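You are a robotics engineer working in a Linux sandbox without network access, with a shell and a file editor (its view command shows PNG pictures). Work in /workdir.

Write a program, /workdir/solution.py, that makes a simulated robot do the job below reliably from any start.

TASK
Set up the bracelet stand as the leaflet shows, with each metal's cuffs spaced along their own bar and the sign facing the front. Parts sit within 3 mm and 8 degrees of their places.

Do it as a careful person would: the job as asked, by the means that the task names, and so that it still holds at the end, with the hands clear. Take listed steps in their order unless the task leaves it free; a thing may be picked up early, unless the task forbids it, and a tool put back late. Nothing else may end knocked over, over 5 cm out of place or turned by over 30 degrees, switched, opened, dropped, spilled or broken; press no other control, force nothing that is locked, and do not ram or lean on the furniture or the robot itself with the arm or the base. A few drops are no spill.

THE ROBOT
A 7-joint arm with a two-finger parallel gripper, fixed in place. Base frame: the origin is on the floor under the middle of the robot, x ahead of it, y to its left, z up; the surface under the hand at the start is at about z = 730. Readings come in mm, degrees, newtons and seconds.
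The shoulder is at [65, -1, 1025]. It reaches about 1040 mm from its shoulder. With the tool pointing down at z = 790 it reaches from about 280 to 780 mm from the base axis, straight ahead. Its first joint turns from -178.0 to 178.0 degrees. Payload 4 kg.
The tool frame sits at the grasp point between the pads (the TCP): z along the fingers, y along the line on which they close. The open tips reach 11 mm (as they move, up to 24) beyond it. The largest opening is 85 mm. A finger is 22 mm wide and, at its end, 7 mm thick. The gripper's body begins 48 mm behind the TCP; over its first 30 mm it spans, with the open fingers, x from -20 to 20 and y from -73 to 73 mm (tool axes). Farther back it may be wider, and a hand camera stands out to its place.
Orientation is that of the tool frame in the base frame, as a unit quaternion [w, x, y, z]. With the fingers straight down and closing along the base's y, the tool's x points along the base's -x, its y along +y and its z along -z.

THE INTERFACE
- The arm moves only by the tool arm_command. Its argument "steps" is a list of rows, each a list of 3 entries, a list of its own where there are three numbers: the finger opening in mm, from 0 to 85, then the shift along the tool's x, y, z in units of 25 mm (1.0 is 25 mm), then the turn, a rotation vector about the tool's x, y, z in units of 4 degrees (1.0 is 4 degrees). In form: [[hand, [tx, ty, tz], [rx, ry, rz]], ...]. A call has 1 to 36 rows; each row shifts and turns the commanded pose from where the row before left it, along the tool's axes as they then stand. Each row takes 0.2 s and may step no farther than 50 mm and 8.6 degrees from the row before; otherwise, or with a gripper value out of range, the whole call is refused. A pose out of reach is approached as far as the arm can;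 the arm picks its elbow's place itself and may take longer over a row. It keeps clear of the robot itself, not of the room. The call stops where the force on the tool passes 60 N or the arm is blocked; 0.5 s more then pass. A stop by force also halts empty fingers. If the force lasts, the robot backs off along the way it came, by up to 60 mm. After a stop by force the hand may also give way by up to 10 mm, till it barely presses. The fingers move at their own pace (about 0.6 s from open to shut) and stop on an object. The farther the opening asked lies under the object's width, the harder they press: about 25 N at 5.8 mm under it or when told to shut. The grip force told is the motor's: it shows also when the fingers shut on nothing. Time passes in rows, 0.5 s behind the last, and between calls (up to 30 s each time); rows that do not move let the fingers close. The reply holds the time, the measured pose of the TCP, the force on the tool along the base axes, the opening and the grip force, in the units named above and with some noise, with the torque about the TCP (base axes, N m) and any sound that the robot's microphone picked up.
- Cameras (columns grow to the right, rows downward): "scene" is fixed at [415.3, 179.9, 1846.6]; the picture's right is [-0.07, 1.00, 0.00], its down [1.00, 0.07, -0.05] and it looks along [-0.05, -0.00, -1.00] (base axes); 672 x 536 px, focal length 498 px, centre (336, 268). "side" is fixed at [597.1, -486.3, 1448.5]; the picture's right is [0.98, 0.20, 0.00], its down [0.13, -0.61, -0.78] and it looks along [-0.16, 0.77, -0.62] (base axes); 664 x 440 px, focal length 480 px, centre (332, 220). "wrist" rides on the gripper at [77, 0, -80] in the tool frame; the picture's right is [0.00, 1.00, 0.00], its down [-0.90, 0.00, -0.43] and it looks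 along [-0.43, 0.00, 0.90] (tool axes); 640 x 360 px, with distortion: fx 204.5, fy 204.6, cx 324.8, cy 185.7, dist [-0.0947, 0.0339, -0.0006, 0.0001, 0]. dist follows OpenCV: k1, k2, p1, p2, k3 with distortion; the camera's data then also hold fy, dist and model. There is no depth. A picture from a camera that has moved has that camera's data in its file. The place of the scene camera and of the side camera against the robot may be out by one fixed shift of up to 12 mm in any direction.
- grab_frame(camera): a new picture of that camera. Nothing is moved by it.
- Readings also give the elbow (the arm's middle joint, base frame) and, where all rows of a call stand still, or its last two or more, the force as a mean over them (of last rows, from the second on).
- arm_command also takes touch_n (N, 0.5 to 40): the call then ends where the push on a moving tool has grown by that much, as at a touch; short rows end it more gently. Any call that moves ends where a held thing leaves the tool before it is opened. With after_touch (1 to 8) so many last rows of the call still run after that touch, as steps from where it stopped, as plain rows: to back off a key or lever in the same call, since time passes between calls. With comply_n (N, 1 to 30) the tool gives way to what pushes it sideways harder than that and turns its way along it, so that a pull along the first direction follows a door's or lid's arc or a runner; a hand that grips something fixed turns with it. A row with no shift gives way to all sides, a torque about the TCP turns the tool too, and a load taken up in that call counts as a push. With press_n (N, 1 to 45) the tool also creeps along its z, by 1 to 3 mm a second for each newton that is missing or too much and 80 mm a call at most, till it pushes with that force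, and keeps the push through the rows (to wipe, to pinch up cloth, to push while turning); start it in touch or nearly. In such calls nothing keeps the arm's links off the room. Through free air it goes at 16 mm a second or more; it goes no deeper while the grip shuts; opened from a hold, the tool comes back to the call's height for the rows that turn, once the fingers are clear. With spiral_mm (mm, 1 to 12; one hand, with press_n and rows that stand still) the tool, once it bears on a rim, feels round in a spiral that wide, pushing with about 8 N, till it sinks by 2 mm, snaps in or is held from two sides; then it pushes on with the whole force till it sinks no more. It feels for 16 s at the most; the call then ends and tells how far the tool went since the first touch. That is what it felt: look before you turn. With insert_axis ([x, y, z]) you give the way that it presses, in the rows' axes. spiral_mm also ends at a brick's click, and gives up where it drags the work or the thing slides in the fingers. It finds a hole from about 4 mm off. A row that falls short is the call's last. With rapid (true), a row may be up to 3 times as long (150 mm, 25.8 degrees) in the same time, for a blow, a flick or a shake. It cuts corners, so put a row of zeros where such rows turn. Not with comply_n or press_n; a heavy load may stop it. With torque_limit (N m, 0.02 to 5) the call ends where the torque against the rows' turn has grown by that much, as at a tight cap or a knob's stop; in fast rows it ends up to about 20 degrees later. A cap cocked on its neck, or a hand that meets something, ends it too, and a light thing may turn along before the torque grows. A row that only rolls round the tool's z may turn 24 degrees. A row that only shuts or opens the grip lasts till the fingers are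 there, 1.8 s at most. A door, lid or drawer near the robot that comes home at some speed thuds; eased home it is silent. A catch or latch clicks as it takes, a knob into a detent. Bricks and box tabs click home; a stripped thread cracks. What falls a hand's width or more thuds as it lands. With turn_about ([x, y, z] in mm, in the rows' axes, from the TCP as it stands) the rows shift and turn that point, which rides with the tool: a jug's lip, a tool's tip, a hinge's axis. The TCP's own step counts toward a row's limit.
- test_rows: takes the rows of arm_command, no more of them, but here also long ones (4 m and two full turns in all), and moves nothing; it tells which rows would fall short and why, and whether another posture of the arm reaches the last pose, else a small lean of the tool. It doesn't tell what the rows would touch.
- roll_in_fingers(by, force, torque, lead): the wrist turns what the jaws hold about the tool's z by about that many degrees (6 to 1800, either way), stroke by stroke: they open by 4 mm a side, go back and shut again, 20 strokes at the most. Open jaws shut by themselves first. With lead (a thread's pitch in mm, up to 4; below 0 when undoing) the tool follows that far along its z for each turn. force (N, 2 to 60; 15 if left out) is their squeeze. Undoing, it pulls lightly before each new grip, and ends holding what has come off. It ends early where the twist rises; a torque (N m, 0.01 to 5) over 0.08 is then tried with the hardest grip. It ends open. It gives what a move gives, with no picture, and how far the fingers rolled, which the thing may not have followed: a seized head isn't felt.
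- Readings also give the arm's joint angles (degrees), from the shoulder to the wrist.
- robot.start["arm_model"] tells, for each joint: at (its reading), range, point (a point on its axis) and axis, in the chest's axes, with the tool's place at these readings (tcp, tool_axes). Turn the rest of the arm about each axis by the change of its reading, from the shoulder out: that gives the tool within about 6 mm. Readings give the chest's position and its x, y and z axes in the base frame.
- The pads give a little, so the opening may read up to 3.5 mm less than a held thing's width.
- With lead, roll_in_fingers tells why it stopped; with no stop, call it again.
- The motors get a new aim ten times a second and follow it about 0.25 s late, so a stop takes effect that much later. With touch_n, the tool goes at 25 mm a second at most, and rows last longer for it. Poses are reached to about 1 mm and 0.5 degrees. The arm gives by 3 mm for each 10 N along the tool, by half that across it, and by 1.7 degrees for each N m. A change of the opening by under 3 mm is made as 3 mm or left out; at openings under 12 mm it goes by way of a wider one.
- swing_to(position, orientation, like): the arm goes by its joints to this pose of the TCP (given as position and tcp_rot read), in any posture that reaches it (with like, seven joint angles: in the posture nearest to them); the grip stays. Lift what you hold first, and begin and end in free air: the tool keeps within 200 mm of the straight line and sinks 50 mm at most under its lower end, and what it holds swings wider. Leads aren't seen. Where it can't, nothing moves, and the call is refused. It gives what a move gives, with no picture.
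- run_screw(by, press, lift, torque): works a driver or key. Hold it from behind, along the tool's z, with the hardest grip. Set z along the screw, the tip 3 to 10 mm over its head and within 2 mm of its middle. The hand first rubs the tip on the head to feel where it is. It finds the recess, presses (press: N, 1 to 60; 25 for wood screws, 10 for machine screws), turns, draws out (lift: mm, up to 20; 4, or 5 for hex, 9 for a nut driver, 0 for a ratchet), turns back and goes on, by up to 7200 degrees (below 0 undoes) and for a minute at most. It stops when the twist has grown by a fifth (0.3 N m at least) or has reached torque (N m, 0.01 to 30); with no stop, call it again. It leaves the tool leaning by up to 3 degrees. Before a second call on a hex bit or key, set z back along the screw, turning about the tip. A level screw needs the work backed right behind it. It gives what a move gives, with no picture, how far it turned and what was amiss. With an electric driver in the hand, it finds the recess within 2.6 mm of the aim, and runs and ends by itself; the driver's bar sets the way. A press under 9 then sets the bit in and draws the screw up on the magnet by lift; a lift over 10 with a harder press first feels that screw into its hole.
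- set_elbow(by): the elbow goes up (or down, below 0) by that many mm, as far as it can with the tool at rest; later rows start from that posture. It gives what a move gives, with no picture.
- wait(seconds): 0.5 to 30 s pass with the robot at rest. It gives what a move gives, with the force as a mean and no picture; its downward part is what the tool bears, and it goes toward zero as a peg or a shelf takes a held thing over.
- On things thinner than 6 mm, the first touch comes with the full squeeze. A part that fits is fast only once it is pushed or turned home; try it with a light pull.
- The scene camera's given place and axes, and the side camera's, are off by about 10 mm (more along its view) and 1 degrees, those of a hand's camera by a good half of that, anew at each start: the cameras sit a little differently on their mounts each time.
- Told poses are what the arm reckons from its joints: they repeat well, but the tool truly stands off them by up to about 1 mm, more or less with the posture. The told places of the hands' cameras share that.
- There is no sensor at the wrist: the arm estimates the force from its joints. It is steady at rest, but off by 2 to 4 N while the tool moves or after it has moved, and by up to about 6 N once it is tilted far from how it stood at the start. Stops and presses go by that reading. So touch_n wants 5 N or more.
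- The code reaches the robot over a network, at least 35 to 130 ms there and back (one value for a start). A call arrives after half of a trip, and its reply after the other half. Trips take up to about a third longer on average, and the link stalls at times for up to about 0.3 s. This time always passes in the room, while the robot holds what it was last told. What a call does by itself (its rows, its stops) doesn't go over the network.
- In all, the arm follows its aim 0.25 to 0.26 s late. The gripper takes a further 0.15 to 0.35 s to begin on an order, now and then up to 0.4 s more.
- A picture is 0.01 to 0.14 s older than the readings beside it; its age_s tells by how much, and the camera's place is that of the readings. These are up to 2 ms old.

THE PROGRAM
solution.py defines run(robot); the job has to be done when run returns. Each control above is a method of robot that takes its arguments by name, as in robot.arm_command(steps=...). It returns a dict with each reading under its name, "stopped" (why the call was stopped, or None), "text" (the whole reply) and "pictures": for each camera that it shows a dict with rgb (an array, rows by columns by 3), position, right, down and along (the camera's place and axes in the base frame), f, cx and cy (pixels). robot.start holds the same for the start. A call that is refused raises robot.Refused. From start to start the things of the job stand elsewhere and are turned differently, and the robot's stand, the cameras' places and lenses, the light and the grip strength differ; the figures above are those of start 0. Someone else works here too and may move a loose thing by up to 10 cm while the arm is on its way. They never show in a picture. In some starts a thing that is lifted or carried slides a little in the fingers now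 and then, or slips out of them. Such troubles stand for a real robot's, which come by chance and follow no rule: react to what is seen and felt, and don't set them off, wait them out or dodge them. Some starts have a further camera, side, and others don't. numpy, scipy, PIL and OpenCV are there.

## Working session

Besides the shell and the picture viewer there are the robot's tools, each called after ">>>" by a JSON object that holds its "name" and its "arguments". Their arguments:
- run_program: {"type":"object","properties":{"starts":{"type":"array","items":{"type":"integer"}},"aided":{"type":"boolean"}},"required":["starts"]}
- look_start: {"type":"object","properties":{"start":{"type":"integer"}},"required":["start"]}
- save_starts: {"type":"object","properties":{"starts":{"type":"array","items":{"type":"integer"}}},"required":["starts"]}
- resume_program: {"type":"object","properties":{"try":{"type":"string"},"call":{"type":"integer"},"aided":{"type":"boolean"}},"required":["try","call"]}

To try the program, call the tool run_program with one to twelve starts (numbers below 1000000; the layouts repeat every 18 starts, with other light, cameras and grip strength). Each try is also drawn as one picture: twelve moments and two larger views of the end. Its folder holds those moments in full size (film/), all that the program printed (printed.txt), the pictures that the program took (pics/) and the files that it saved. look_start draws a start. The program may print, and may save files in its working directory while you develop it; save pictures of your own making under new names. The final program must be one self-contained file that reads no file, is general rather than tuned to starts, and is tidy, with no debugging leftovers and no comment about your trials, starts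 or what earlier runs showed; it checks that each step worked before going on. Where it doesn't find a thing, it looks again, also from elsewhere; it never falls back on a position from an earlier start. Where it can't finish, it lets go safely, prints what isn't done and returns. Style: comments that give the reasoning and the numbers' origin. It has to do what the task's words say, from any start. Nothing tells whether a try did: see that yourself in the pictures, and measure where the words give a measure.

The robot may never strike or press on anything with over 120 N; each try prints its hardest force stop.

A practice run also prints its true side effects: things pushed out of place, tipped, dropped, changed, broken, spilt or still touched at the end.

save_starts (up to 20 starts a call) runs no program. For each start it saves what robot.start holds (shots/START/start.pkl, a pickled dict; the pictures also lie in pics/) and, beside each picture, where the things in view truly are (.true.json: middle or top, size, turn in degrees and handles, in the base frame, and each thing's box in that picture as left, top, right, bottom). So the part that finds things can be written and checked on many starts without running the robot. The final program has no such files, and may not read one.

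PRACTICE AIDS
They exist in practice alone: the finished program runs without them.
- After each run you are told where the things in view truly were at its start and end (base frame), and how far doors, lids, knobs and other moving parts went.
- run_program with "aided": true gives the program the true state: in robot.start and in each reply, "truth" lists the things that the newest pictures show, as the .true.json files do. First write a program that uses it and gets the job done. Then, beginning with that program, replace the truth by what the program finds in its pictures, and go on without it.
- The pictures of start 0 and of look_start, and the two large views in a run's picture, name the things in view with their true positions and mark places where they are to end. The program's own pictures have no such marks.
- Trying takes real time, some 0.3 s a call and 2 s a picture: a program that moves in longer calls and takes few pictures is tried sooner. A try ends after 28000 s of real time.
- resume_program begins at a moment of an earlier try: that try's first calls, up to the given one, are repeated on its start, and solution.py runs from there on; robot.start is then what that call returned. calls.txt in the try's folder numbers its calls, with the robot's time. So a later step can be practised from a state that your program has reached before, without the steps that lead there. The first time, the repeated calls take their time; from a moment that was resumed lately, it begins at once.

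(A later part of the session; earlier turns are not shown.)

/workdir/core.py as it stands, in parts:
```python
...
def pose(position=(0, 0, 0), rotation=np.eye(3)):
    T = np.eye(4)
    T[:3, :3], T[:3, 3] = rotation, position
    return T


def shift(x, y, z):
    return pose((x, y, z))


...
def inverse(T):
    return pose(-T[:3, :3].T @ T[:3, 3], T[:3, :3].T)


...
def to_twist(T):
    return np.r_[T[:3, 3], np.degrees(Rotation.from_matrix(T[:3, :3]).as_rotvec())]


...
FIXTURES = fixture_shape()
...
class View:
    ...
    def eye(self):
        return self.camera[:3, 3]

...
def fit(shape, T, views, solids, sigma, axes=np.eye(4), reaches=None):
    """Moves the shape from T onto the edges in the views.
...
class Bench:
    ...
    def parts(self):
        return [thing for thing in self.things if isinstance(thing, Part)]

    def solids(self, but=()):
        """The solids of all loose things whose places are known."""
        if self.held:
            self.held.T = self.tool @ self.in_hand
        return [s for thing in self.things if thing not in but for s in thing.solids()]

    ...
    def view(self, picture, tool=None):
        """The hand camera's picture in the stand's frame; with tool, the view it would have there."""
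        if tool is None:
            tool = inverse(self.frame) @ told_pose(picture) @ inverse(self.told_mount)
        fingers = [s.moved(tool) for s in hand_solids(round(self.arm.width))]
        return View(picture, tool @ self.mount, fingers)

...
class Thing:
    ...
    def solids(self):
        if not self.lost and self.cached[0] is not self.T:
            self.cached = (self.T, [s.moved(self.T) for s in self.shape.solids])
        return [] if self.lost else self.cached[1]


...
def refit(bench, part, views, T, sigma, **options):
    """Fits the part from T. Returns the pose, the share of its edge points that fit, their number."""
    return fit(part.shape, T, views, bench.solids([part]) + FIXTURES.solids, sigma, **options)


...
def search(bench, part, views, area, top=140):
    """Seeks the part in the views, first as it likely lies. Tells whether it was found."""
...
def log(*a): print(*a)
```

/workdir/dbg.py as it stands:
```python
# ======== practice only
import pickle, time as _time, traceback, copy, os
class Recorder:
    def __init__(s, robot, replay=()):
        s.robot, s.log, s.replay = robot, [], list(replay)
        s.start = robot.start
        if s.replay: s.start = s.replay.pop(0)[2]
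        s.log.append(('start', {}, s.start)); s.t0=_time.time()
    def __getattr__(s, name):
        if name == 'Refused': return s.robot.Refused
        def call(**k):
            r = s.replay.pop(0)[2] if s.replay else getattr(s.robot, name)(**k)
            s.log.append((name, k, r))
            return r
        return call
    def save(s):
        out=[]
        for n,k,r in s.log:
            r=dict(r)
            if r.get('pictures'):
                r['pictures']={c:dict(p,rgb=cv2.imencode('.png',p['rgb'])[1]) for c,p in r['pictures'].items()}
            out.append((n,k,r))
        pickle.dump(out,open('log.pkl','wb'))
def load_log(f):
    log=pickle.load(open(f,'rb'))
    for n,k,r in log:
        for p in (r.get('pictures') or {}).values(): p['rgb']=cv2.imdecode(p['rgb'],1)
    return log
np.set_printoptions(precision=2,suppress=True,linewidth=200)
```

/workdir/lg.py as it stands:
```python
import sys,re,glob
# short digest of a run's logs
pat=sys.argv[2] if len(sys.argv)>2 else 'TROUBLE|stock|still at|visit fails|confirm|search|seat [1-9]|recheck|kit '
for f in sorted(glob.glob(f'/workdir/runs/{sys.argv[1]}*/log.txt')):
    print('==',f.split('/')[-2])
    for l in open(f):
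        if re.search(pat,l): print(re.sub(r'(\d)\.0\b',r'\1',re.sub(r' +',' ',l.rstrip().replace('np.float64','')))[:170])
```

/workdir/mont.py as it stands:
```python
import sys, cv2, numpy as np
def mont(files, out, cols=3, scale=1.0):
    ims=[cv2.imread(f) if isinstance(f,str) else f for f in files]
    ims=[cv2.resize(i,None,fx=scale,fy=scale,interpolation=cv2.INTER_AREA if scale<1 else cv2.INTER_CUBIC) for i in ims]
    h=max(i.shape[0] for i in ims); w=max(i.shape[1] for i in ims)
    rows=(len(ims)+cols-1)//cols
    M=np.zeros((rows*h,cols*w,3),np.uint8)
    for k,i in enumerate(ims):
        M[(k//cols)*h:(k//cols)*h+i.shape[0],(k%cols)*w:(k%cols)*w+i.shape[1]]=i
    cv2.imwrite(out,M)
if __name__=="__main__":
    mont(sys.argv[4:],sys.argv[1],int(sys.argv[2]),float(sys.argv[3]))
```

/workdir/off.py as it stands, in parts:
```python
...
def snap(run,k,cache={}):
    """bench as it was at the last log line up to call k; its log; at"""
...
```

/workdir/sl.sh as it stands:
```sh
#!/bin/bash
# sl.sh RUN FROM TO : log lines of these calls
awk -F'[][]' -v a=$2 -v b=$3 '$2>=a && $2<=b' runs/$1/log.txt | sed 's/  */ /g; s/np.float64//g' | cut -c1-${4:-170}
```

View /workdir/v/pic.png

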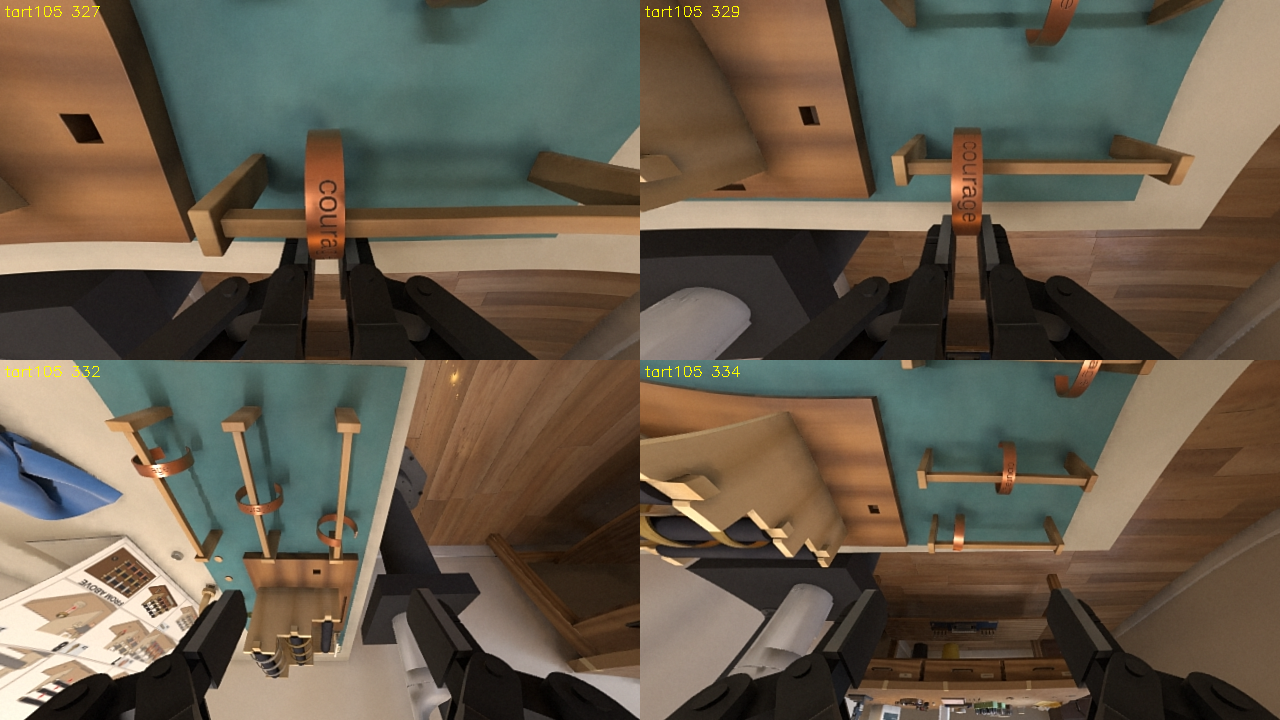

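```bash
cd /workdir && ./sl.sh 026_start105 341 450 130 | grep -v "in hand\|down "; ./sl.sh 026_start106 205 262 130; cat > t60.py <<'E'
from off import *
import re
for run in sys.argv[1:]:
    ks=sorted({int(l[1:].split(']')[0]) for l in open(f'runs/{run}/log.txt') if re.search('in hand| at \[|inspect',l)})
    out=[]
    for k in ks:
        b,lg,at=snap(run,k)
        if lg[k][0]!='grab_frame': continue
        pic=lg[k][2]['pictures']['wrist']; row=[]
        for d in ((0,0),(0,6),(8,0),(20,20)):
            b.frame=b.surveyed_frame@shift(*d,0)
            row+=fit(FIXTURES,np.eye(4),[b.view(pic)],b.solids(),(0.7,0.7,0.7,0.1,0.1,0.1),b.tool,(3,2,1.5))[1:]
        out.append(row)
    out=np.array(out); print(run,len(out),'seen',np.percentile(out[:,1],[0,5,50]))
    for j in range(4): print('  ',np.percentile(out[:,2*j],[0,2,10,50,90,100]))
E
OMP_NUM_THREADS=1 python3 t60.py 026_start105 026_start101 026_start106
```

```text
[347] confirm copper cuff [ 282.42 -69.76 17.67 -137.79 6.35 -2.94] 0.87 0.52 3 0.4
[347] recheck brass cuff [ 0.42 1.58 75.69] 0.38 199
[359] plan copper cuff 4.8 13 3 [-210.15 138.53 10.73 -137.79 6.35 -2.94]
[363] copper cuff at [ 282.47 -69.7 17.28 -138.12 6.26 -2.93] moved [ 0.04 0.22 0.33 -0.32 -0.02 -0.08] 0.92
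[375] seat 0 False [ 0.98 -0.61 1.54] [0.7, -0.5, 5.6] [0.8, 57.1, -18.2, 69.4, 7.7, 77.0, -24.7]
[378] inspect copper cuff [ 0.3 -0.12 -0. 0.01 -1.19 2.79] 0.59 71 714.0
[378] plan copper cuff 4.2 4.1 1 [-198.44 151.56 -11.5 100.84 41.77 -100.84]
[381] copper cuff at [-209.57 138.78 11.13 -137.58 8.82 -0.5 ] moved [ 0.23 -0.39 -0.1 -0. 0.12 -0.32] 0.09
[381] TROUBLE the copper cuff is not where it was [-232.03 125.73 86.67] 729.3
[391] straighten [-17.8, 9.0, -49.0, 123.1, 29.6, 37.0, 126.9]
[395] stock 0.82 [-2.19 -1. 0.66 0.01 0.17 -0.11]
[395] still at copper cuff [(-207.0, 153.0, 10.0, 0.53)]
[405] confirm copper cuff [-207.72 153.05 10.32 9.98 178.15 18.19] 0.71 0.49 3 -0.7
[405] recheck brass cuff [ 0.42 1.58 75.69] 0.33 78
[416] recheck brass cuff [ 0.42 1.58 75.69] 0.39 187
[425] stock 0.86 [ 1.41 0.59 -0.05 0.04 -0.08 0.13]
[425] still at brass cuff [(0.0, -2.0, 79.0, 0.42), (-25.0, -18.0, 68.0, 0.14)]
[434] confirm brass cuff [ -0.3 -2.56 76.36 -13.6 1.65 -0.07] 0.76 0.4 3 -0.7
[434] plan nudge brass cuff 4.8 13 [ 0. 0. 75.8 0. 0. 0. ]
[436] brass cuff at [ -0.15 -2.85 76.42 -13.6 1.41 -0.12] moved [ 0.15 -0.3 -0.01 -0. -0.23 -0.07] 0.9
[446] inspect brass cuff [ 0.71 -0.71 -0.01 0.07 0.12 0.28] 0.74 50 900.2
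[446] plan copper cuff 4.7 58 1 [-198.44 151.56 -11.5 100.84 41.77 -100.84]
[450] copper cuff at [-207.93 153.13 11.28 -168.15 9.34 0.08] moved [-0.22 -0.25 -0.93 -0.08 -0.7 0.02] 0.88
[207] inspect aluminium cuff [ 0.82 -0.12 0.09 0.03 -0.34 1.21] 1.0 56 397.0
[207] plan brass cuff 4.1 13 1 [-55. 0. 75.8 0. 0. 0. ]
[209] brass cuff at [383.3 -69.98 16.91 -0.03 -0.5 0.19] moved [ 0.88 -0.02 0. -0. -1.14 0.17] 0.97
[211] down False [ 1.37 -0.09 -0.46 -0.46 -0.16 0.09] [-1.0, -1.1, 0.1] [-61.0, 47.3, -0.6, 84.9, 1.4, 47.1, 59.7]
[213] in hand [-0. 0.05 -0.87 0.13 0.18 -0.22] 0.82 55 12.7
[215] in hand [-0.01 0.05 -0.72 0.1 0.83 -0.25] 0.83 53 12.7
[219] in hand [-0.01 0.08 -0.98 0.06 0.25 -0.22] 0.84 55 12.7
[221] seat 0 False [-0.29 -0.06 0.23] [-1.2, -2.1, -1.1] [-13.0, 22.3, -8.2, 123.0, 5.3, 34.8, 1.0]
[224] inspect brass cuff [ 0.21 -2.02 0.07 -0.3 -0.98 -0.01] 0.86 59 425.9
[224] plan nudge brass cuff 4.1 13 [-55. 0. 75.8 0. 0. 0. ]
[226] brass cuff at [-54.24 -1.95 75.86 -0.3 -1.89 0.69] moved [ 0.55 0.07 -0.02 0.01 -0.91 0.69] 0.83
[228] down False [ 0.68 0.95 -0.03 0.21 0.03 -0.18] [-0.5, -1.3, -1.1] [-12.7, 22.3, -9.4, 122.9, 9.2, 35.6, -2.6]
[230] in hand [-0.03 -0.21 0.95 -0.03 -2.09 -0.18] 0.24 41 12.7
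[232] TROUBLE the fingers, at 13 mm, do not hold the brass cuff as they should [-55.28 -27.03 154.48] 436.0
[241] stock 0.81 [ 0.11 0.23 -0.03 0.01 0. 0.08]
[241] still at brass cuff [(-55.0, 0.0, 79.0, 0.39), (-68.0, 21.0, 76.0, 0.12)]
[248] confirm brass cuff [-55.55 -0.07 76.64 -3.89 1.34 4.65] 0.7 0.37 3 0.0
[248] plan nudge brass cuff 2.2 13 [-55. 0. 75.8 0. 0. 0. ]
[250] brass cuff at [-54.91 -0.35 76.46 -3.86 0.24 4.45] moved [ 0.62 -0.32 -0.18 -0. -1.09 -0.23] 0.86
[252] down False [ 0.63 -0.5 0.06 0.13 -0.02 -0. ] [-1.1, -1.6, -0.7] [-12.2, 17.2, -2.3, 134.3, -8.4, 17.9, 22.3]
[254] in hand [-0.19 0.4 1.05 -0.07 0.89 0.23] 0.92 53 12.7
[256] in hand [-0.15 0.37 0.8 -0.08 0.84 0.23] 0.89 53 12.7
[260] inspect brass cuff [ 0.75 0.94 0.01 -0.01 0.14 -0.23] 0.81 63 504.6
[260] plan brass cuff 4.1 13 1 [ 0. 0. 75.8 0. 0. 0. ]
026_start105 130 seen [  0.    51.35 220.5 ]
   [0.   0.51 0.73 0.88 0.98 1.  ]
   [0.   0.05 0.2  0.37 0.66 0.98]
   [0.   0.23 0.33 0.54 0.71 1.  ]
   [0.   0.   0.02 0.08 0.18 0.31]
026_start101 126 seen [ 15.   30.5 195. ]
   [0.47 0.55 0.71 0.86 0.99 1.  ]
   [0.02 0.1  0.18 0.4  0.8  1.  ]
   [0.04 0.13 0.28 0.5  0.73 1.  ]
   [0.   0.   0.   0.08 0.25 0.5 ]
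026_start106 96 seen [ 14.    68.75 233.  ]
   [0.25 0.53 0.67 0.85 0.94 1.  ]
   [0.07 0.1  0.16 0.35 0.62 0.88]
   [0.08 0.22 0.32 0.51 0.69 0.93]
   [0.   0.   0.01 0.06 0.15 0.46]/workdir/t60.py:4: SyntaxWarning: invalid escape sequence '\['
  ks=sorted({int(l[1:].split(']')[0]) for l in open(f'runs/{run}/log.txt') if re.search('in hand| at \[|inspect',l)})
```

```bash
cd /workdir && sed -n 1,175p src/c_vision.py
```

```text
# ---------------------------------------------------------------- vision

def told_pose(picture):
    axes = np.column_stack([picture["right"], picture["down"], picture["along"]])
    return pose(picture["position"], Rotation.from_matrix(axes).as_matrix())


def sample(image, pixels):
    """The image at pixels, an array (..., 2) of any shape."""
    flat = np.clip(pixels.reshape(-1, 2), -9, 9999).astype(np.float32)
    grid = np.resize(flat, (len(flat) // 1024 + 1, 1024, 2))
    values = cv2.remap(image, grid, None, cv2.INTER_LINEAR, borderMode=cv2.BORDER_REPLICATE)
    return values.reshape(-1, *image.shape[2:])[:len(flat)].reshape(pixels.shape[:-1] + image.shape[2:])


class View:
    """A picture with its camera's pose, and the fingers that stood in front of it."""

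    def __init__(self, picture, camera, fingers=()):
        self.picture, self.camera, self.fingers = picture, camera, fingers
        self.image = cv2.GaussianBlur(picture["rgb"].astype(np.float32), (0, 0), 0.7)

    @property
    def eye(self):
        return self.camera[:3, 3]

    def project(self, points):
        """Pixels of the points, and whether they lie in the picture."""
        c = self.picture
        local = (points - self.eye) @ self.camera[:3, :3]
        depth = np.maximum(local[..., 2], 1e-3)
        x, y = local[..., 0] / depth, local[..., 1] / depth
        k1, k2, p1, p2, k3 = c.get("dist", np.zeros(5))
        r = x * x + y * y
        scale = 1 + r * (k1 + r * (k2 + r * k3))
        column = c["cx"] + c["f"] * (x * scale + 2 * p1 * x * y + p2 * (r + 2 * x * x))
        row = c["cy"] + c.get("fy", c["f"]) * (y * scale + 2 * p2 * x * y + p1 * (r + 2 * y * y))
        rows, columns = self.image.shape[:2]
        inside = (depth > 15) & (r < 3) & (column > 4) & (column < columns - 5)
        return np.stack([column, row], -1), inside & (row > 4) & (row < rows - 5)

    def unhidden(self, points, solids, grow=-0.5):
        """Which points are in plain sight. Solids shrink a little so as not to hide their own edges."""
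        free = self.project(points)[1]
        rays = unit(points - self.eye)
        for group, by in ((self.fingers, grow + 1.5), (solids, grow)):
            for solid in group:
                middle = solid.T[:3, 3] - self.eye
                aside = middle @ middle - np.maximum(rays @ middle, 0) ** 2
                test = free & (aside < (solid.radius + 2 * max(by, 0)) ** 2)
                if test.any():
                    free[test] = ~solid.hides(points[test], self.eye, by)
        return free

    def outline(self, shape, T):
        return moved_edges(T, shape.outline(apply(inverse(T), self.eye)))

    def across(self, rows):
        """Pixels of edge rows, and the directions along and across the edges in the picture."""
        pixels = self.project(rows[:, :3])[0]
        along = unit(self.project(rows[:, :3] + 0.2 * rows[:, 3:6])[0] - pixels)
        return pixels, along, along[:, ::-1] * (1, -1)

    def match(self, rows, reach):
        """Seeks the colour step within reach pixels across each edge point.

        Returns whether one was found, how many pixels off it lies, and by how many pixels the
        point moves towards it for a mm along u, v and z.
        """
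        pixels, along, normal = self.across(rows)
        steps = np.arange(-reach - 1, reach + 1.01, 0.25)
        line = pixels[:, None] + steps[:, None] * normal[:, None]
        profile = sum(sample(self.image, line + k * along[:, None]) for k in (-1, 0, 1)) / 3
        slope, steps = profile[:, 4:] - profile[:, :-4], steps[2:-2]
        strength = np.linalg.norm(slope, axis=2) * (rows[:, 13:] * slope[..., 0] >= 0)
        inner = strength[:, 2:-2]
        peaks = inner * (inner >= strength[:, 1:-3]) * (inner >= strength[:, 3:-1])
        best = (peaks * np.exp(-0.5 * (steps[2:-2] / reach) ** 2)).argmax(axis=1)
        each = np.arange(len(rows))
        a, b, c = (strength[each, best + k] for k in (0, 2, 4))
        offset = steps[best + 2] + 0.5 * np.clip(0.5 * (a - c) / np.minimum(a - 2 * b + c, -1e-6), -1, 1)
        gain = np.stack([((self.project(rows[:, :3] + 0.1 * axis)[0] - pixels) * normal).sum(axis=1)
                         for axis in (X, Y, Z)], axis=1) / 0.1
        return peaks[each, best] > 5, offset, gain   # grain alone makes steps of up to about 4

    def explain(self, solids, plain=()):
        """Works out the edges that are left on the table when all that is known is blanked out:
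        the solids as a whole, and of plain things, which others may lie on, only the outlines.

        Each pixel of field holds the edge's direction as cos and sin of twice its angle, scaled
        down where the edge is faint, and whether the pixel counts.
        """
        c, (height, width) = self.picture, self.image.shape[:2]
        lens = np.array([[c["f"], 0, c["cx"]], [0, c.get("fy", c["f"]), c["cy"]], [0, 0, 1]])
        grid = np.dstack(np.meshgrid(np.arange(0.5, width, 2), np.arange(0.5, height, 2)))
        rays = cv2.undistortPoints(grid.reshape(-1, 1, 2), lens, c.get("dist"))[:, 0]
        rays = np.c_[rays, np.ones(len(rays))] @ self.camera[:3, :3].T
        ends = self.eye + rays * (self.eye[2] - TABLE_Z) / np.maximum(-rays[:, 2:], 0.05)
        rim = over(TABLE, ends[:, 0], ends[:, 1], 5) & ~over(TABLE, ends[:, 0], ends[:, 1], -3)
        counts = self.unhidden(ends, solids, 1.5) & ~rim
        counts = cv2.resize(counts.reshape(grid.shape[:2]).astype(np.uint8), (width, height),
                            interpolation=cv2.INTER_NEAREST)
        counts = cv2.erode(counts, np.ones((3, 3)))
        r, g, b = np.moveaxis(self.image + 4, 2, 0)
        cloth = cv2.morphologyEx(np.uint8((b > 1.15 * g) & (b > 1.4 * r)), cv2.MORPH_CLOSE, np.ones((9, 9)))
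        counts[cv2.dilate(cv2.erode(cloth, np.ones((3, 3))), np.ones((9, 9))) > 0] = 0
        for rows, half in [(FIXTURES.edges, 5)] + [(self.outline(t.shape, t.T), 2.5) for t in plain]:
            rows = rows[self.project(rows[:, :3])[1]]
            lines = [self.project(rows[:, :3] + by * rows[:, 3:6])[0] for by in (-half, half)]
            cv2.polylines(counts, list(np.stack(lines, 1).round().astype(np.int32)), False, 0, 3)
        fine, coarse = ([cv2.Sobel(image, cv2.CV_32F, *order, scale=1 / 8) for order in ((1, 0), (0, 1))]
                        for image in (self.image, cv2.GaussianBlur(self.image, (0, 0), 2.5)))
        energy, soft = (np.square(slopes).sum(axis=(0, 3)) for slopes in (fine, coarse))
        sharp = np.clip(1.6 * (1 - np.sqrt(soft / (energy + 1e-3))), 0, 1)   # shadows have soft edges
        dx, dy = fine
        field = np.dstack([(dx * dx - dy * dy).sum(axis=2), 2 * (dx * dy).sum(axis=2)])
        field *= (sharp / (energy + 40))[..., None]
        self.field = np.dstack([field * counts[..., None], counts])

    def agreement(self, rows):
        """The summed agreement of the edges with the field, and how many of their points count."""
        pixels, _, normal = self.across(rows)
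        doubled = np.c_[normal[:, 0] ** 2 - normal[:, 1] ** 2, 2 * normal[:, 0] * normal[:, 1]]
        field = sample(self.field, pixels)
        return np.array([(field[:, :2] * doubled).sum(), field[:, 2].sum()])

    def evidence(self, points, field):
        """Which points the field shows, and for those the six numbers that, multiplied with
        products(d, d), give the agreement of an edge that runs along d through the point."""
        pixels, shown = self.project(points)
        field = sample(field, pixels[shown])
        shown[shown] = field[:, 2] > 0.3
        field = field[field[:, 2] > 0.3]
        ray = unit(points[shown] - self.eye)
        x = unit(np.cross(self.camera[:3, 1], ray))
        y = np.cross(ray, x)
        form = field[:, :1] * (products(y, y) - products(x, x)) - 2 * field[:, 1:2] * products(x, y)
        return shown, form


def products(a, b):
    """The six entries of the symmetric product of vectors, scaled so that dot products hold."""
    i, j = [0, 1, 2, 0, 0, 1], [0, 1, 2, 1, 2, 2]
    return (a[:, i] * b[:, j] + a[:, j] * b[:, i]) / np.sqrt([4, 4, 4, 2, 2, 2])


def twist_gain(points, gain, T):
    """Pixels per mm and per degree, for shifts along and turns about the axes of T."""
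    lever = np.cross(points - T[:3, 3], gain)
    return np.c_[gain @ T[:3, :3], np.radians(lever @ T[:3, :3])]


def robust_step(gains, offsets, sigma, so_far, reach):
    """The step that best explains the offsets; sigma is how far each unknown may be from zero.

    Stray matches are weighted down. Errors along one edge are much alike, so a point counts as if
    it were good to one pixel only.
    """
    prior = 1 / np.square(sigma)
    step = np.zeros(len(prior))
    for scale in np.geomspace(reach, max(0.4, reach / 5), 6):
        weighted = gains.T / (1 + ((offsets - gains @ step) / scale) ** 2)
        step = np.linalg.solve(weighted @ gains + np.diag(prior), weighted @ offsets - prior * so_far)
    return step


def fit(shape, T, views, solids, sigma, axes=np.eye(4), reaches=None):
    """Moves the shape from T onto the edges in the views.

    sigma tells how far it may be off along and about axes (given in the shape's frame). Returns the
    pose, the share of its visible edge points that lie on edges, and their number.
    """
    start = T @ axes
    if reaches is None:                              # pixels: close up, a mm makes about two
        reaches = [reach for reach in (6, 4, 2.5, 1.5) if reach <= 4 * max(sigma[:3])]
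```

```bash
cd /workdir && sed -n 175,215p src/c_vision.py; cat > t61.py <<'E'
from off import *
for run in sys.argv[1:]:
    b,lg,at=snap(run,9999); ks=[k for k in range(len(lg)) if lg[k][0]=='grab_frame'][-3:]
    views=[at(k) for k in ks]; print(run,[v.eye.round() for v in views])
    for p in b.parts():
        if isinstance(p,(Cuff,)) : continue
        T,sh,seen=refit(b,p,views,p.T,(1,1,3,2,2,2),axes=pose(p.shape.middle),reaches=(9,6,4,2.5,1.5))
        print('  ',p.name[:8].ljust(8),to_twist(inverse(p.T@pose(p.shape.middle))@T@pose(p.shape.middle)).round(1),round(sh,2),round(refit(b,p,views,p.T,None,reaches=())[1],2),seen)
E
OMP_NUM_THREADS=1 python3 t61.py 026_start104 026_start103; grep -h "slid" runs/01[4-7]*/log.txt runs/026*/log.txt | python3 -c "
import sys,re
v=[[float(x) for x in re.search(r'slid \[(.*?)\]',l).group(1).split()] for l in sys.stdin]
print(sorted(round(x[2]) for x in v))"
```

```text
        reaches = [reach for reach in (6, 4, 2.5, 1.5) if reach <= 4 * max(sigma[:3])]
    for reach in (*reaches, None):
        in_the_way = solids + [s.moved(T) for s in shape.solids]
        gains, offsets, seen = [np.zeros((0, 6))], [np.zeros(0)], 0
        for view in views:
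            rows = view.outline(shape, T)
            rows = rows[view.unhidden(rows[:, :3], in_the_way)]
            if len(rows):
                found, offset, gain = view.match(rows, reach or 2.5)
                gains.append(twist_gain(rows[found, :3], gain[found], T @ axes))
                offsets.append(offset[found])
                seen += len(rows)
        gains, offsets = np.vstack(gains), np.concatenate(offsets)
        if reach:
            step = robust_step(gains, offsets, sigma, to_twist(inverse(start) @ T @ axes), reach)
            T = T @ axes @ from_twist(step) @ inverse(axes)
    return T, np.sum(np.abs(offsets) < 1) / max(seen, 1), seen


def likeness(shape, T, views, solids):
    """How well the leftover edges in the views show the shape at T; 1 at best."""
    in_the_way = solids + [s.moved(T) for s in shape.solids]
    sums = np.array([0.0, 50])                       # keeps scraps of an outline from winning
    for view in views:
        rows = view.outline(shape, T)
        rows = rows[view.unhidden(rows[:, :3], in_the_way)]
        if len(rows):
            sums += view.agreement(rows)
    return sums[0] / sums[1]


def nearest(views, point, count):
    showing = [view for view in views if view.unhidden(point[None], [])[0]]
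    return sorted(showing, key=lambda view: np.linalg.norm(view.eye - point))[:count]


def orientations(axis, leans, step, spins, stances):
    """Turns that point the axis all round, step degrees apart, at each of the leans.

    A thing that lies about flat may have any of the spins; a steeper one rests in one of its stances.
    """
026_start104 [array([168.,  23., 243.]), array([ 31., 139., 244.]), array([-107.,   26.,  243.])]
   side     [-1.   0.1  1.4  0.3  0.4  0.2] 0.8 0.52 731
   side     [-0.1  0.5  1.1  0.1 -0.1  0.1] 0.85 0.69 495
   bar      [ 0.4 -0.2 -0.4  0.1  0.1 -0.1] 0.81 0.78 377
   bar      [ 0.2 -0.2 -0.3  0.8  0.4 -0.1] 0.82 0.77 385
   bar      [-0.1 -0.1 -1.2  0.2  0.6 -0.1] 0.77 0.69 349
   sign     [ 0.8  1.  -6.6 -0.9 -0.7 -0.5] 0.56 0.48 205
   post     [-0.1  0.8  0.6  0.5 -0.6 -0.1] 0.83 0.77 138
   silver r [-0.   0.2  2.5 -0.2 -0.6  0. ] 0.65 0.59 49
   brass ri [ 0.9 -0.5  1.7 -0.1  0.1 -0. ] 0.47 0.4 17
026_start103 [array([165.,  26., 245.]), array([ 27., 138., 245.]), array([-107.,   22.,  243.])]
   side     [-0.4  0.2  1.   0.3  0.3  0.3] 0.82 0.7 700
   side     [-0.2  0.3  0.1 -0.  -0.4  0.1] 0.85 0.76 547
   bar      [-0.7  0.2 -1.3 -0.1  0.7 -0. ] 0.84 0.58 372
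   bar      [-0.3  0.4 -0.5 -1.2  0.3 -0.1] 0.82 0.69 370
   bar      [ 0.   0.2 -0.5  0.   0.4 -0. ] 0.79 0.65 378
   sign     [ 0.7  0.9 -6.7 -0.6 -0.3  0.3] 0.84 0.4 205
   post     [ 0.4 -0.1  1.2 -0.1 -0.2  0. ] 0.81 0.78 129
   brass ri [-0.8  2.  -2.9 -0.4 -0.   0. ] 0.36 0.45 14
   silver r [0.1 0.3 1.2 0.1 0.3 0. ] 0.69 0.68 51
[-5, -3, -3, -3, -2, -2, -2, -2, -2, -2, -2, -1, -1, -1, -1, -1, -1, -1, -1, -1, -1, -1, -1, 0, 0, 0, 0, 0, 0, 0, 0, 0, 0, 0, 0, 0, 0, 0, 0, 0, 0, 0, 0, 0, 0, 1, 1, 1, 1, 1, 1, 1, 1, 1, 2, 2, 2, 2, 2, 2, 2, 3, 3, 4, 4, 4, 9, 12, 16]
```

```bash
cd /workdir && cat > t62.py <<'E'
import glob,re,numpy as np,sys
np.set_printoptions(precision=1,suppress=True,linewidth=200)
A=lambda s:[float(x) for x in re.split(r'[ ,]+',s.strip('[] '))]
for f in sorted(glob.glob('runs/*/log.txt')):
    run=f.split('/')[1]
    if int(run[:3])<15: continue
    on=False
    for l in open(f):
        if '] plan' in l:
            on=re.search(r'plan sign [\d.-]+ 6 ',l); H=[]
        if not on: continue
        m=re.search(r'in hand (\[.*?\]) ([\d.]+)',l)
        if m: a=A(m.group(1)); H.append('(%.1f %.1f %s)'%(a[2],a[4],m.group(2)))
        m=re.search(r'seat (\d) (\w+) (\[.*?\]) (\[.*?\])',l)
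        if m: H.append('s%s %.1f F%.0f'%(m.group(1),A(m.group(3))[2],A(m.group(4))[2]))
        if 'inspect' in l or 'TROUBLE' in l: print(run[:3]+run[9:],' '.join(H)); on=False
E
python3 t62.py | cut -c1-170; grep -B3 -A6 -E "slid \[ *-?[0-9.]+ +-?[0-9.]+ +(8|9|1[0-9])\." runs/01[4-7]*/log.txt | sed 's/  */ /g' | cut -c6-150
```

```text
01531 (0.8 -0.2 0.97) (0.2 0.2 0.87) (0.4 0.1 1.0) s0 0.0 F1
01532 (0.3 0.3 1.0) (-0.1 0.6 0.96) (-0.5 0.5 0.99) s0 0.3 F1
01635 (1.3 0.1 0.79) (1.9 -0.7 1.0) (1.0 -0.0 0.99) s0 0.1 F2
01745 (-0.1 -0.6 1.0) (-0.3 -0.2 0.81) (-0.6 -0.3 1.0) s0 0.6 F2
01748 (0.6 -0.3 0.91) (0.7 -0.3 0.9) (0.6 -0.3 1.0) s0 -0.1 F0
0185 (-0.7 0.7 0.89) (-0.8 -0.0 0.9) (-0.6 -0.1 0.79) s0 -0.1 F-0
0190 (-0.6 -0.7 1.0) (-1.3 0.2 0.92)
0190 (0.7 0.4 0.97) (-2.2 0.3 0.93) (1.7 1.0 1.0) s0 -0.6 F3
01911 (0.7 -1.2 1.0) (0.8 -1.2 0.93) (0.6 -1.2 1.0) s0 0.4 F1
0218 (-0.1 -0.5 1.0)
0218 (0.6 -0.7 1.0) (0.0 0.3 0.98) (-0.3 0.2 0.86) s0 0.0 F1
02213 (-0.6 -1.6 0.9) (-0.7 -0.1 0.89)
02213 (0.2 0.0 0.86) (0.3 -0.1 0.89) (0.4 0.4 1.0) s0 -0.1 F1
02213 (0.1 -0.6 0.99) (0.8 0.1 0.92) (0.6 0.2 1.0) s0 0.5 F2
02214 (-1.2 0.2 0.99) (-1.2 0.1 0.98)
0227 (0.0 -0.3 0.97)
0227 (0.2 -0.2 0.91) (-0.3 0.0 0.88) (0.3 -0.2 0.97) s0 -0.2 F0
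0229 (-1.3 1.4 1.0) (-4.1 4.2 0.88) (1.1 -1.4 0.97) s0 -0.3 F-2
026101 (-0.1 0.5 0.87) (-0.3 0.5 0.91)
026101 (-0.2 -1.4 0.9) (-0.6 -0.7 0.84) (1.6 0.2 0.99) s0 0.6 F2
026101 (1.6 -1.1 0.88) (3.1 -0.7 0.71) (0.2 -4.5 0.98) s0 1.5 F5
026102 (-1.6 -1.0 1.0) (-0.9 -0.6 0.98) (-1.7 -0.4 1.0) s0 0.2 F1
026103 (-2.6 1.4 0.95) (-2.7 1.5 0.86) (-0.3 0.3 0.95) s0 0.1 F-2
026104 (-2.5 1.1 0.94) (-4.5 2.2 0.92) (1.2 -0.9 0.78) s0 1.6 F4
026105 (1.6 -0.8 1.0)
026105 (1.6 -0.5 0.97) (-0.2 0.5 0.87) (1.8 -0.8 0.86) s0 0.8 F1
026106 (0.5 2.6 0.81) (0.3 0.1 0.76) (0.5 2.3 0.75) s0 2.0 F6
```

```bash
cd /workdir && grep -B9 -A4 -E "slid \[ *-?[0-9.]+ +-?[0-9.]+ +(8|9|1[0-3])\." runs/026*/log.txt | grep -v " down \| at \[" | sed 's/  */ /g' | cut -c15-140; python3 t56.py 26 26 | cut -c1-150 | grep -v corr; for s in 102 104; do python3 lg.py 026_start$s 'search|confirm|still' | cut -c1-130; done
```

```text
104/log.txt-[255] seat 0 False [ 0.37 -0.4 0.74] [-0.7, 3.3, 1.8] [54.3, 31.5, 5.2, 97.0, -3.5, 51.7, -2.5]
104/log.txt-[258] inspect aluminium cuff [ 0.1 0.47 -0.05 -0.08 0.81 0.87] 1.0 58 523.1
104/log.txt-[258] plan aluminium cuff 4.9 13 1 [ 55. 62. 105.8 0. 0. 0. ]
104/log.txt-[265] in hand [0.02 0.52 0.17 0.07 1.44 0.49] 1.0 50 12.7
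104/log.txt-[267] in hand [-0.06 0.55 -1.02 0.09 -1.37 0.41] 0.43 49 12.7
104/log.txt-[267] in hand [-0.25 0.41 6.45 0. -2.82 0.3 ] 0.42 50 12.7
104/log.txt-[267] in hand [-0.4 0.46 12.57 0.01 -2.03 0.28] 0.51 51 12.7
104/log.txt:[267] slid [-0.42 -0.06 12.4 -0.05 -3.46 -0.2 ]
104/log.txt-[270] in hand [-0.08 0.43 1.27 0.03 -1.97 0.37] 0.64 50 12.7
104/log.txt-[270] in hand [-0.21 0.44 9.08 -0.06 3.32 0.44] 0.85 54 12.7
104/log.txt:[270] slid [ 0.09 -0.09 8.91 -0.1 1.89 -0.04]
104/log.txt-[272] seat 0 False [-0.72 -0.83 1.8 ] [-1.0, 3.0, 2.7] [48.1, 28.4, 5.6, 97.8, -3.3, 52.4, 3.7]
104/log.txt-[275] inspect aluminium cuff [-0.27 -1.5 0.1 0.07 0.28 -0.48] 1.0 61 549.1
104/log.txt-[275] plan brass cuff 4.7 13 1 [-55. 0. 75.8 0. 0. 0. ]
45
mean [ 0.32 -0.53  0.04  0.13  0.22  0.93] sd [0.56 0.84 0.09 0.46 0.49 0.54]
1 41 [ 0.37 -0.59  0.03  0.12  0.26  0.88] [0.55 0.85 0.09 0.47 0.49 0.53]
-1 4 [-0.15  0.04  0.12  0.2  -0.13  1.36] [0.37 0.51 0.04 0.32 0.35 0.4 ]
62 15 [ 0.44 -0.45  0.1   0.24  0.02  1.01] [0.74 0.88 0.07 0.49 0.37 0.41]
0 14 [ 0.18 -0.87  0.01  0.03  0.34  1.  ] [0.3  0.81 0.08 0.33 0.54 0.75]
-62 16 [ 0.35 -0.32  0.    0.11  0.3   0.79] [0.5  0.74 0.08 0.52 0.5  0.38]
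[-3.06 -2.16 -1.66 -0.98 -0.43 -0.01  0.47  0.85  1.1 ]
[0.92 1.46 1.7  2.03 2.29 3.07]
26101 [-1.13 -0.43  0.17 -0.98 -2.01 -0.21 -0.27  0.17]
26102 [-0.28 -0.27  0.82 -0.98 -0.07 -1.58 -0.79 -1.44]
26103 [-0.7  -1.04 -0.77 -1.28 -0.74 -0.31 -0.88 -0.93 -0.45]
26104 [ 0.47  0.47 -0.29 -2.04 -0.01  0.5   0.07]
26105 [-3.06 -0.39 -0.13 -1.71 -0.67 -0.72]
26106 [-0.53 -0.12 -2.02  0.45  0.8   0.18  1.1 ]
== 026_start102
[18] search post (0,) [(-53, 175, 20, 0.44), (-157, 287, 16, 0.17), (-84, 277, 12, 0.16), (30, 261, 9, 0.07)]
[25] confirm post [-52.9 175.11 -5. 0. 0. 89.7 ] 0.81 0.45 3 0
[25] search ring (0,) [(361, 194, -21, 0.26), (235, 200, -22, 0.24), (-50, 172, -24, 0.14), (291, 149, -20, 0.11)]
[37] confirm ring [349.21 199.29 -15.7 48.08 48.65 -79.77] 0.09 0.02 3 -0.4
[37] search ring (35, 60, 90) [(235, 199, -19, 0.36), (-215, 327, 5, 0.28), (-258, 358, -20, 0.24), (360, 194, -19, 0.23)]
[50] confirm ring [234.53 198.32 -17.44 -31.56 24.49 72.5 ] 0.53 0.4 3 -0.4
[50] search ring (0,) [(361, 194, -21, 0.26), (-50, 172, -24, 0.14), (291, 149, -20, 0.11), (358, 388, -24, 0.11)]
[63] confirm ring [361.5 199.65 -15.7 49.19 48. -80.61] 0.09 0.02 3 -0.4
[63] search ring (35, 60, 90) [(-215, 327, 5, 0.28), (-267, 371, -18, 0.28), (360, 194, -19, 0.23), (-134, 14, -5, 0.19)]
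[75] confirm ring [-208.25 316.9 -1.94 82.04 20.14 -135.42] 0.3 0.12 3 -2.9
[88] confirm ring [-264.65 364.53 -17.7 38.88 13.14 -127.49] 0.04 0.01 3 -0.2
[101] confirm ring [356.03 199.54 -15.71 47.74 48.31 -80.1 ] 0.15 0.04 3 -0.4
[112] confirm ring [-136.87 27.45 -6.87 0.37 56.78 -0.22] 0.18 0.07 3 -0.4
[124] confirm ring [431.26 276.13 5.45 93.36 67.31 -73.59] 0.18 0.03 3 1.4
[142] search ring (0,) [(280, 218, -24, 0.48), (208, 248, -20, 0.16), (332, 162, 44, 0.13), (432, 384, -24, 0.12)]
[154] confirm ring [280.84 216.73 -22.8 -0. -0. 1.03] 0.68 0.42 3 -0
== 026_start104
[18] search post (0,) [(217, 226, 10, 0.43), (577, 251, 10, 0.18), (508, 245, 9, 0.14), (301, -157, 9, 0.13)]
[29] confirm post [216.66 226.32 -14. 0. 0. -0.01] 0.76 0.4 3 0
[29] search ring (0,) [(-82, 162, -14, 0.63), (298, -160, -23, 0.31), (530, 270, -19, 0.21), (-516, 272, -18, 0.12)]
[39] confirm ring [-82.89 160.31 -13.8 -0. -0. 0.97] 0.12 0.1 3 -0
[51] confirm ring [ 299.09 -159.7 -22.8 -0. -0. -3.46] 0.66 0.5 3 -0
[51] search ring (0,) [(-82, 162, -14, 0.63), (530, 270, -19, 0.21), (-516, 272, -18, 0.12), (385, 283, 4, 0.1)]
[62] confirm ring [-77.72 155.76 -6.64 46.37 47.23 -80.12] 0.04 0.02 3 -0.3
[62] search ring (35, 60, 90) [(-82, 162, -15, 0.54), (566, 251, -15, 0.13), (544, 254, -8, 0.06)]
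[71] confirm ring [-89.41 164.89 -13.8 0. -0. -0.01] 0.04 0.01 3 -0
[85] confirm ring [520.09 273.02 -8.27 -41.26 23.25 96. ] 0.15 0.04 3 0.8
[98] confirm ring [573.84 238.45 -13.91 15.47 88.55 -15.91] 0.31 0.12 3 3.2
[111] confirm ring [-528.11 264.83 -14.42 35.79 53.43 -61. ] 0.07 0.01 3 0.9
[126] search ring (0,) [(-37, 127, -15, 0.51)]
[135] confirm ring [-36.68 126.72 -13.8 0. -0. 1.2 ] 0.83 0.55 3 -0
```

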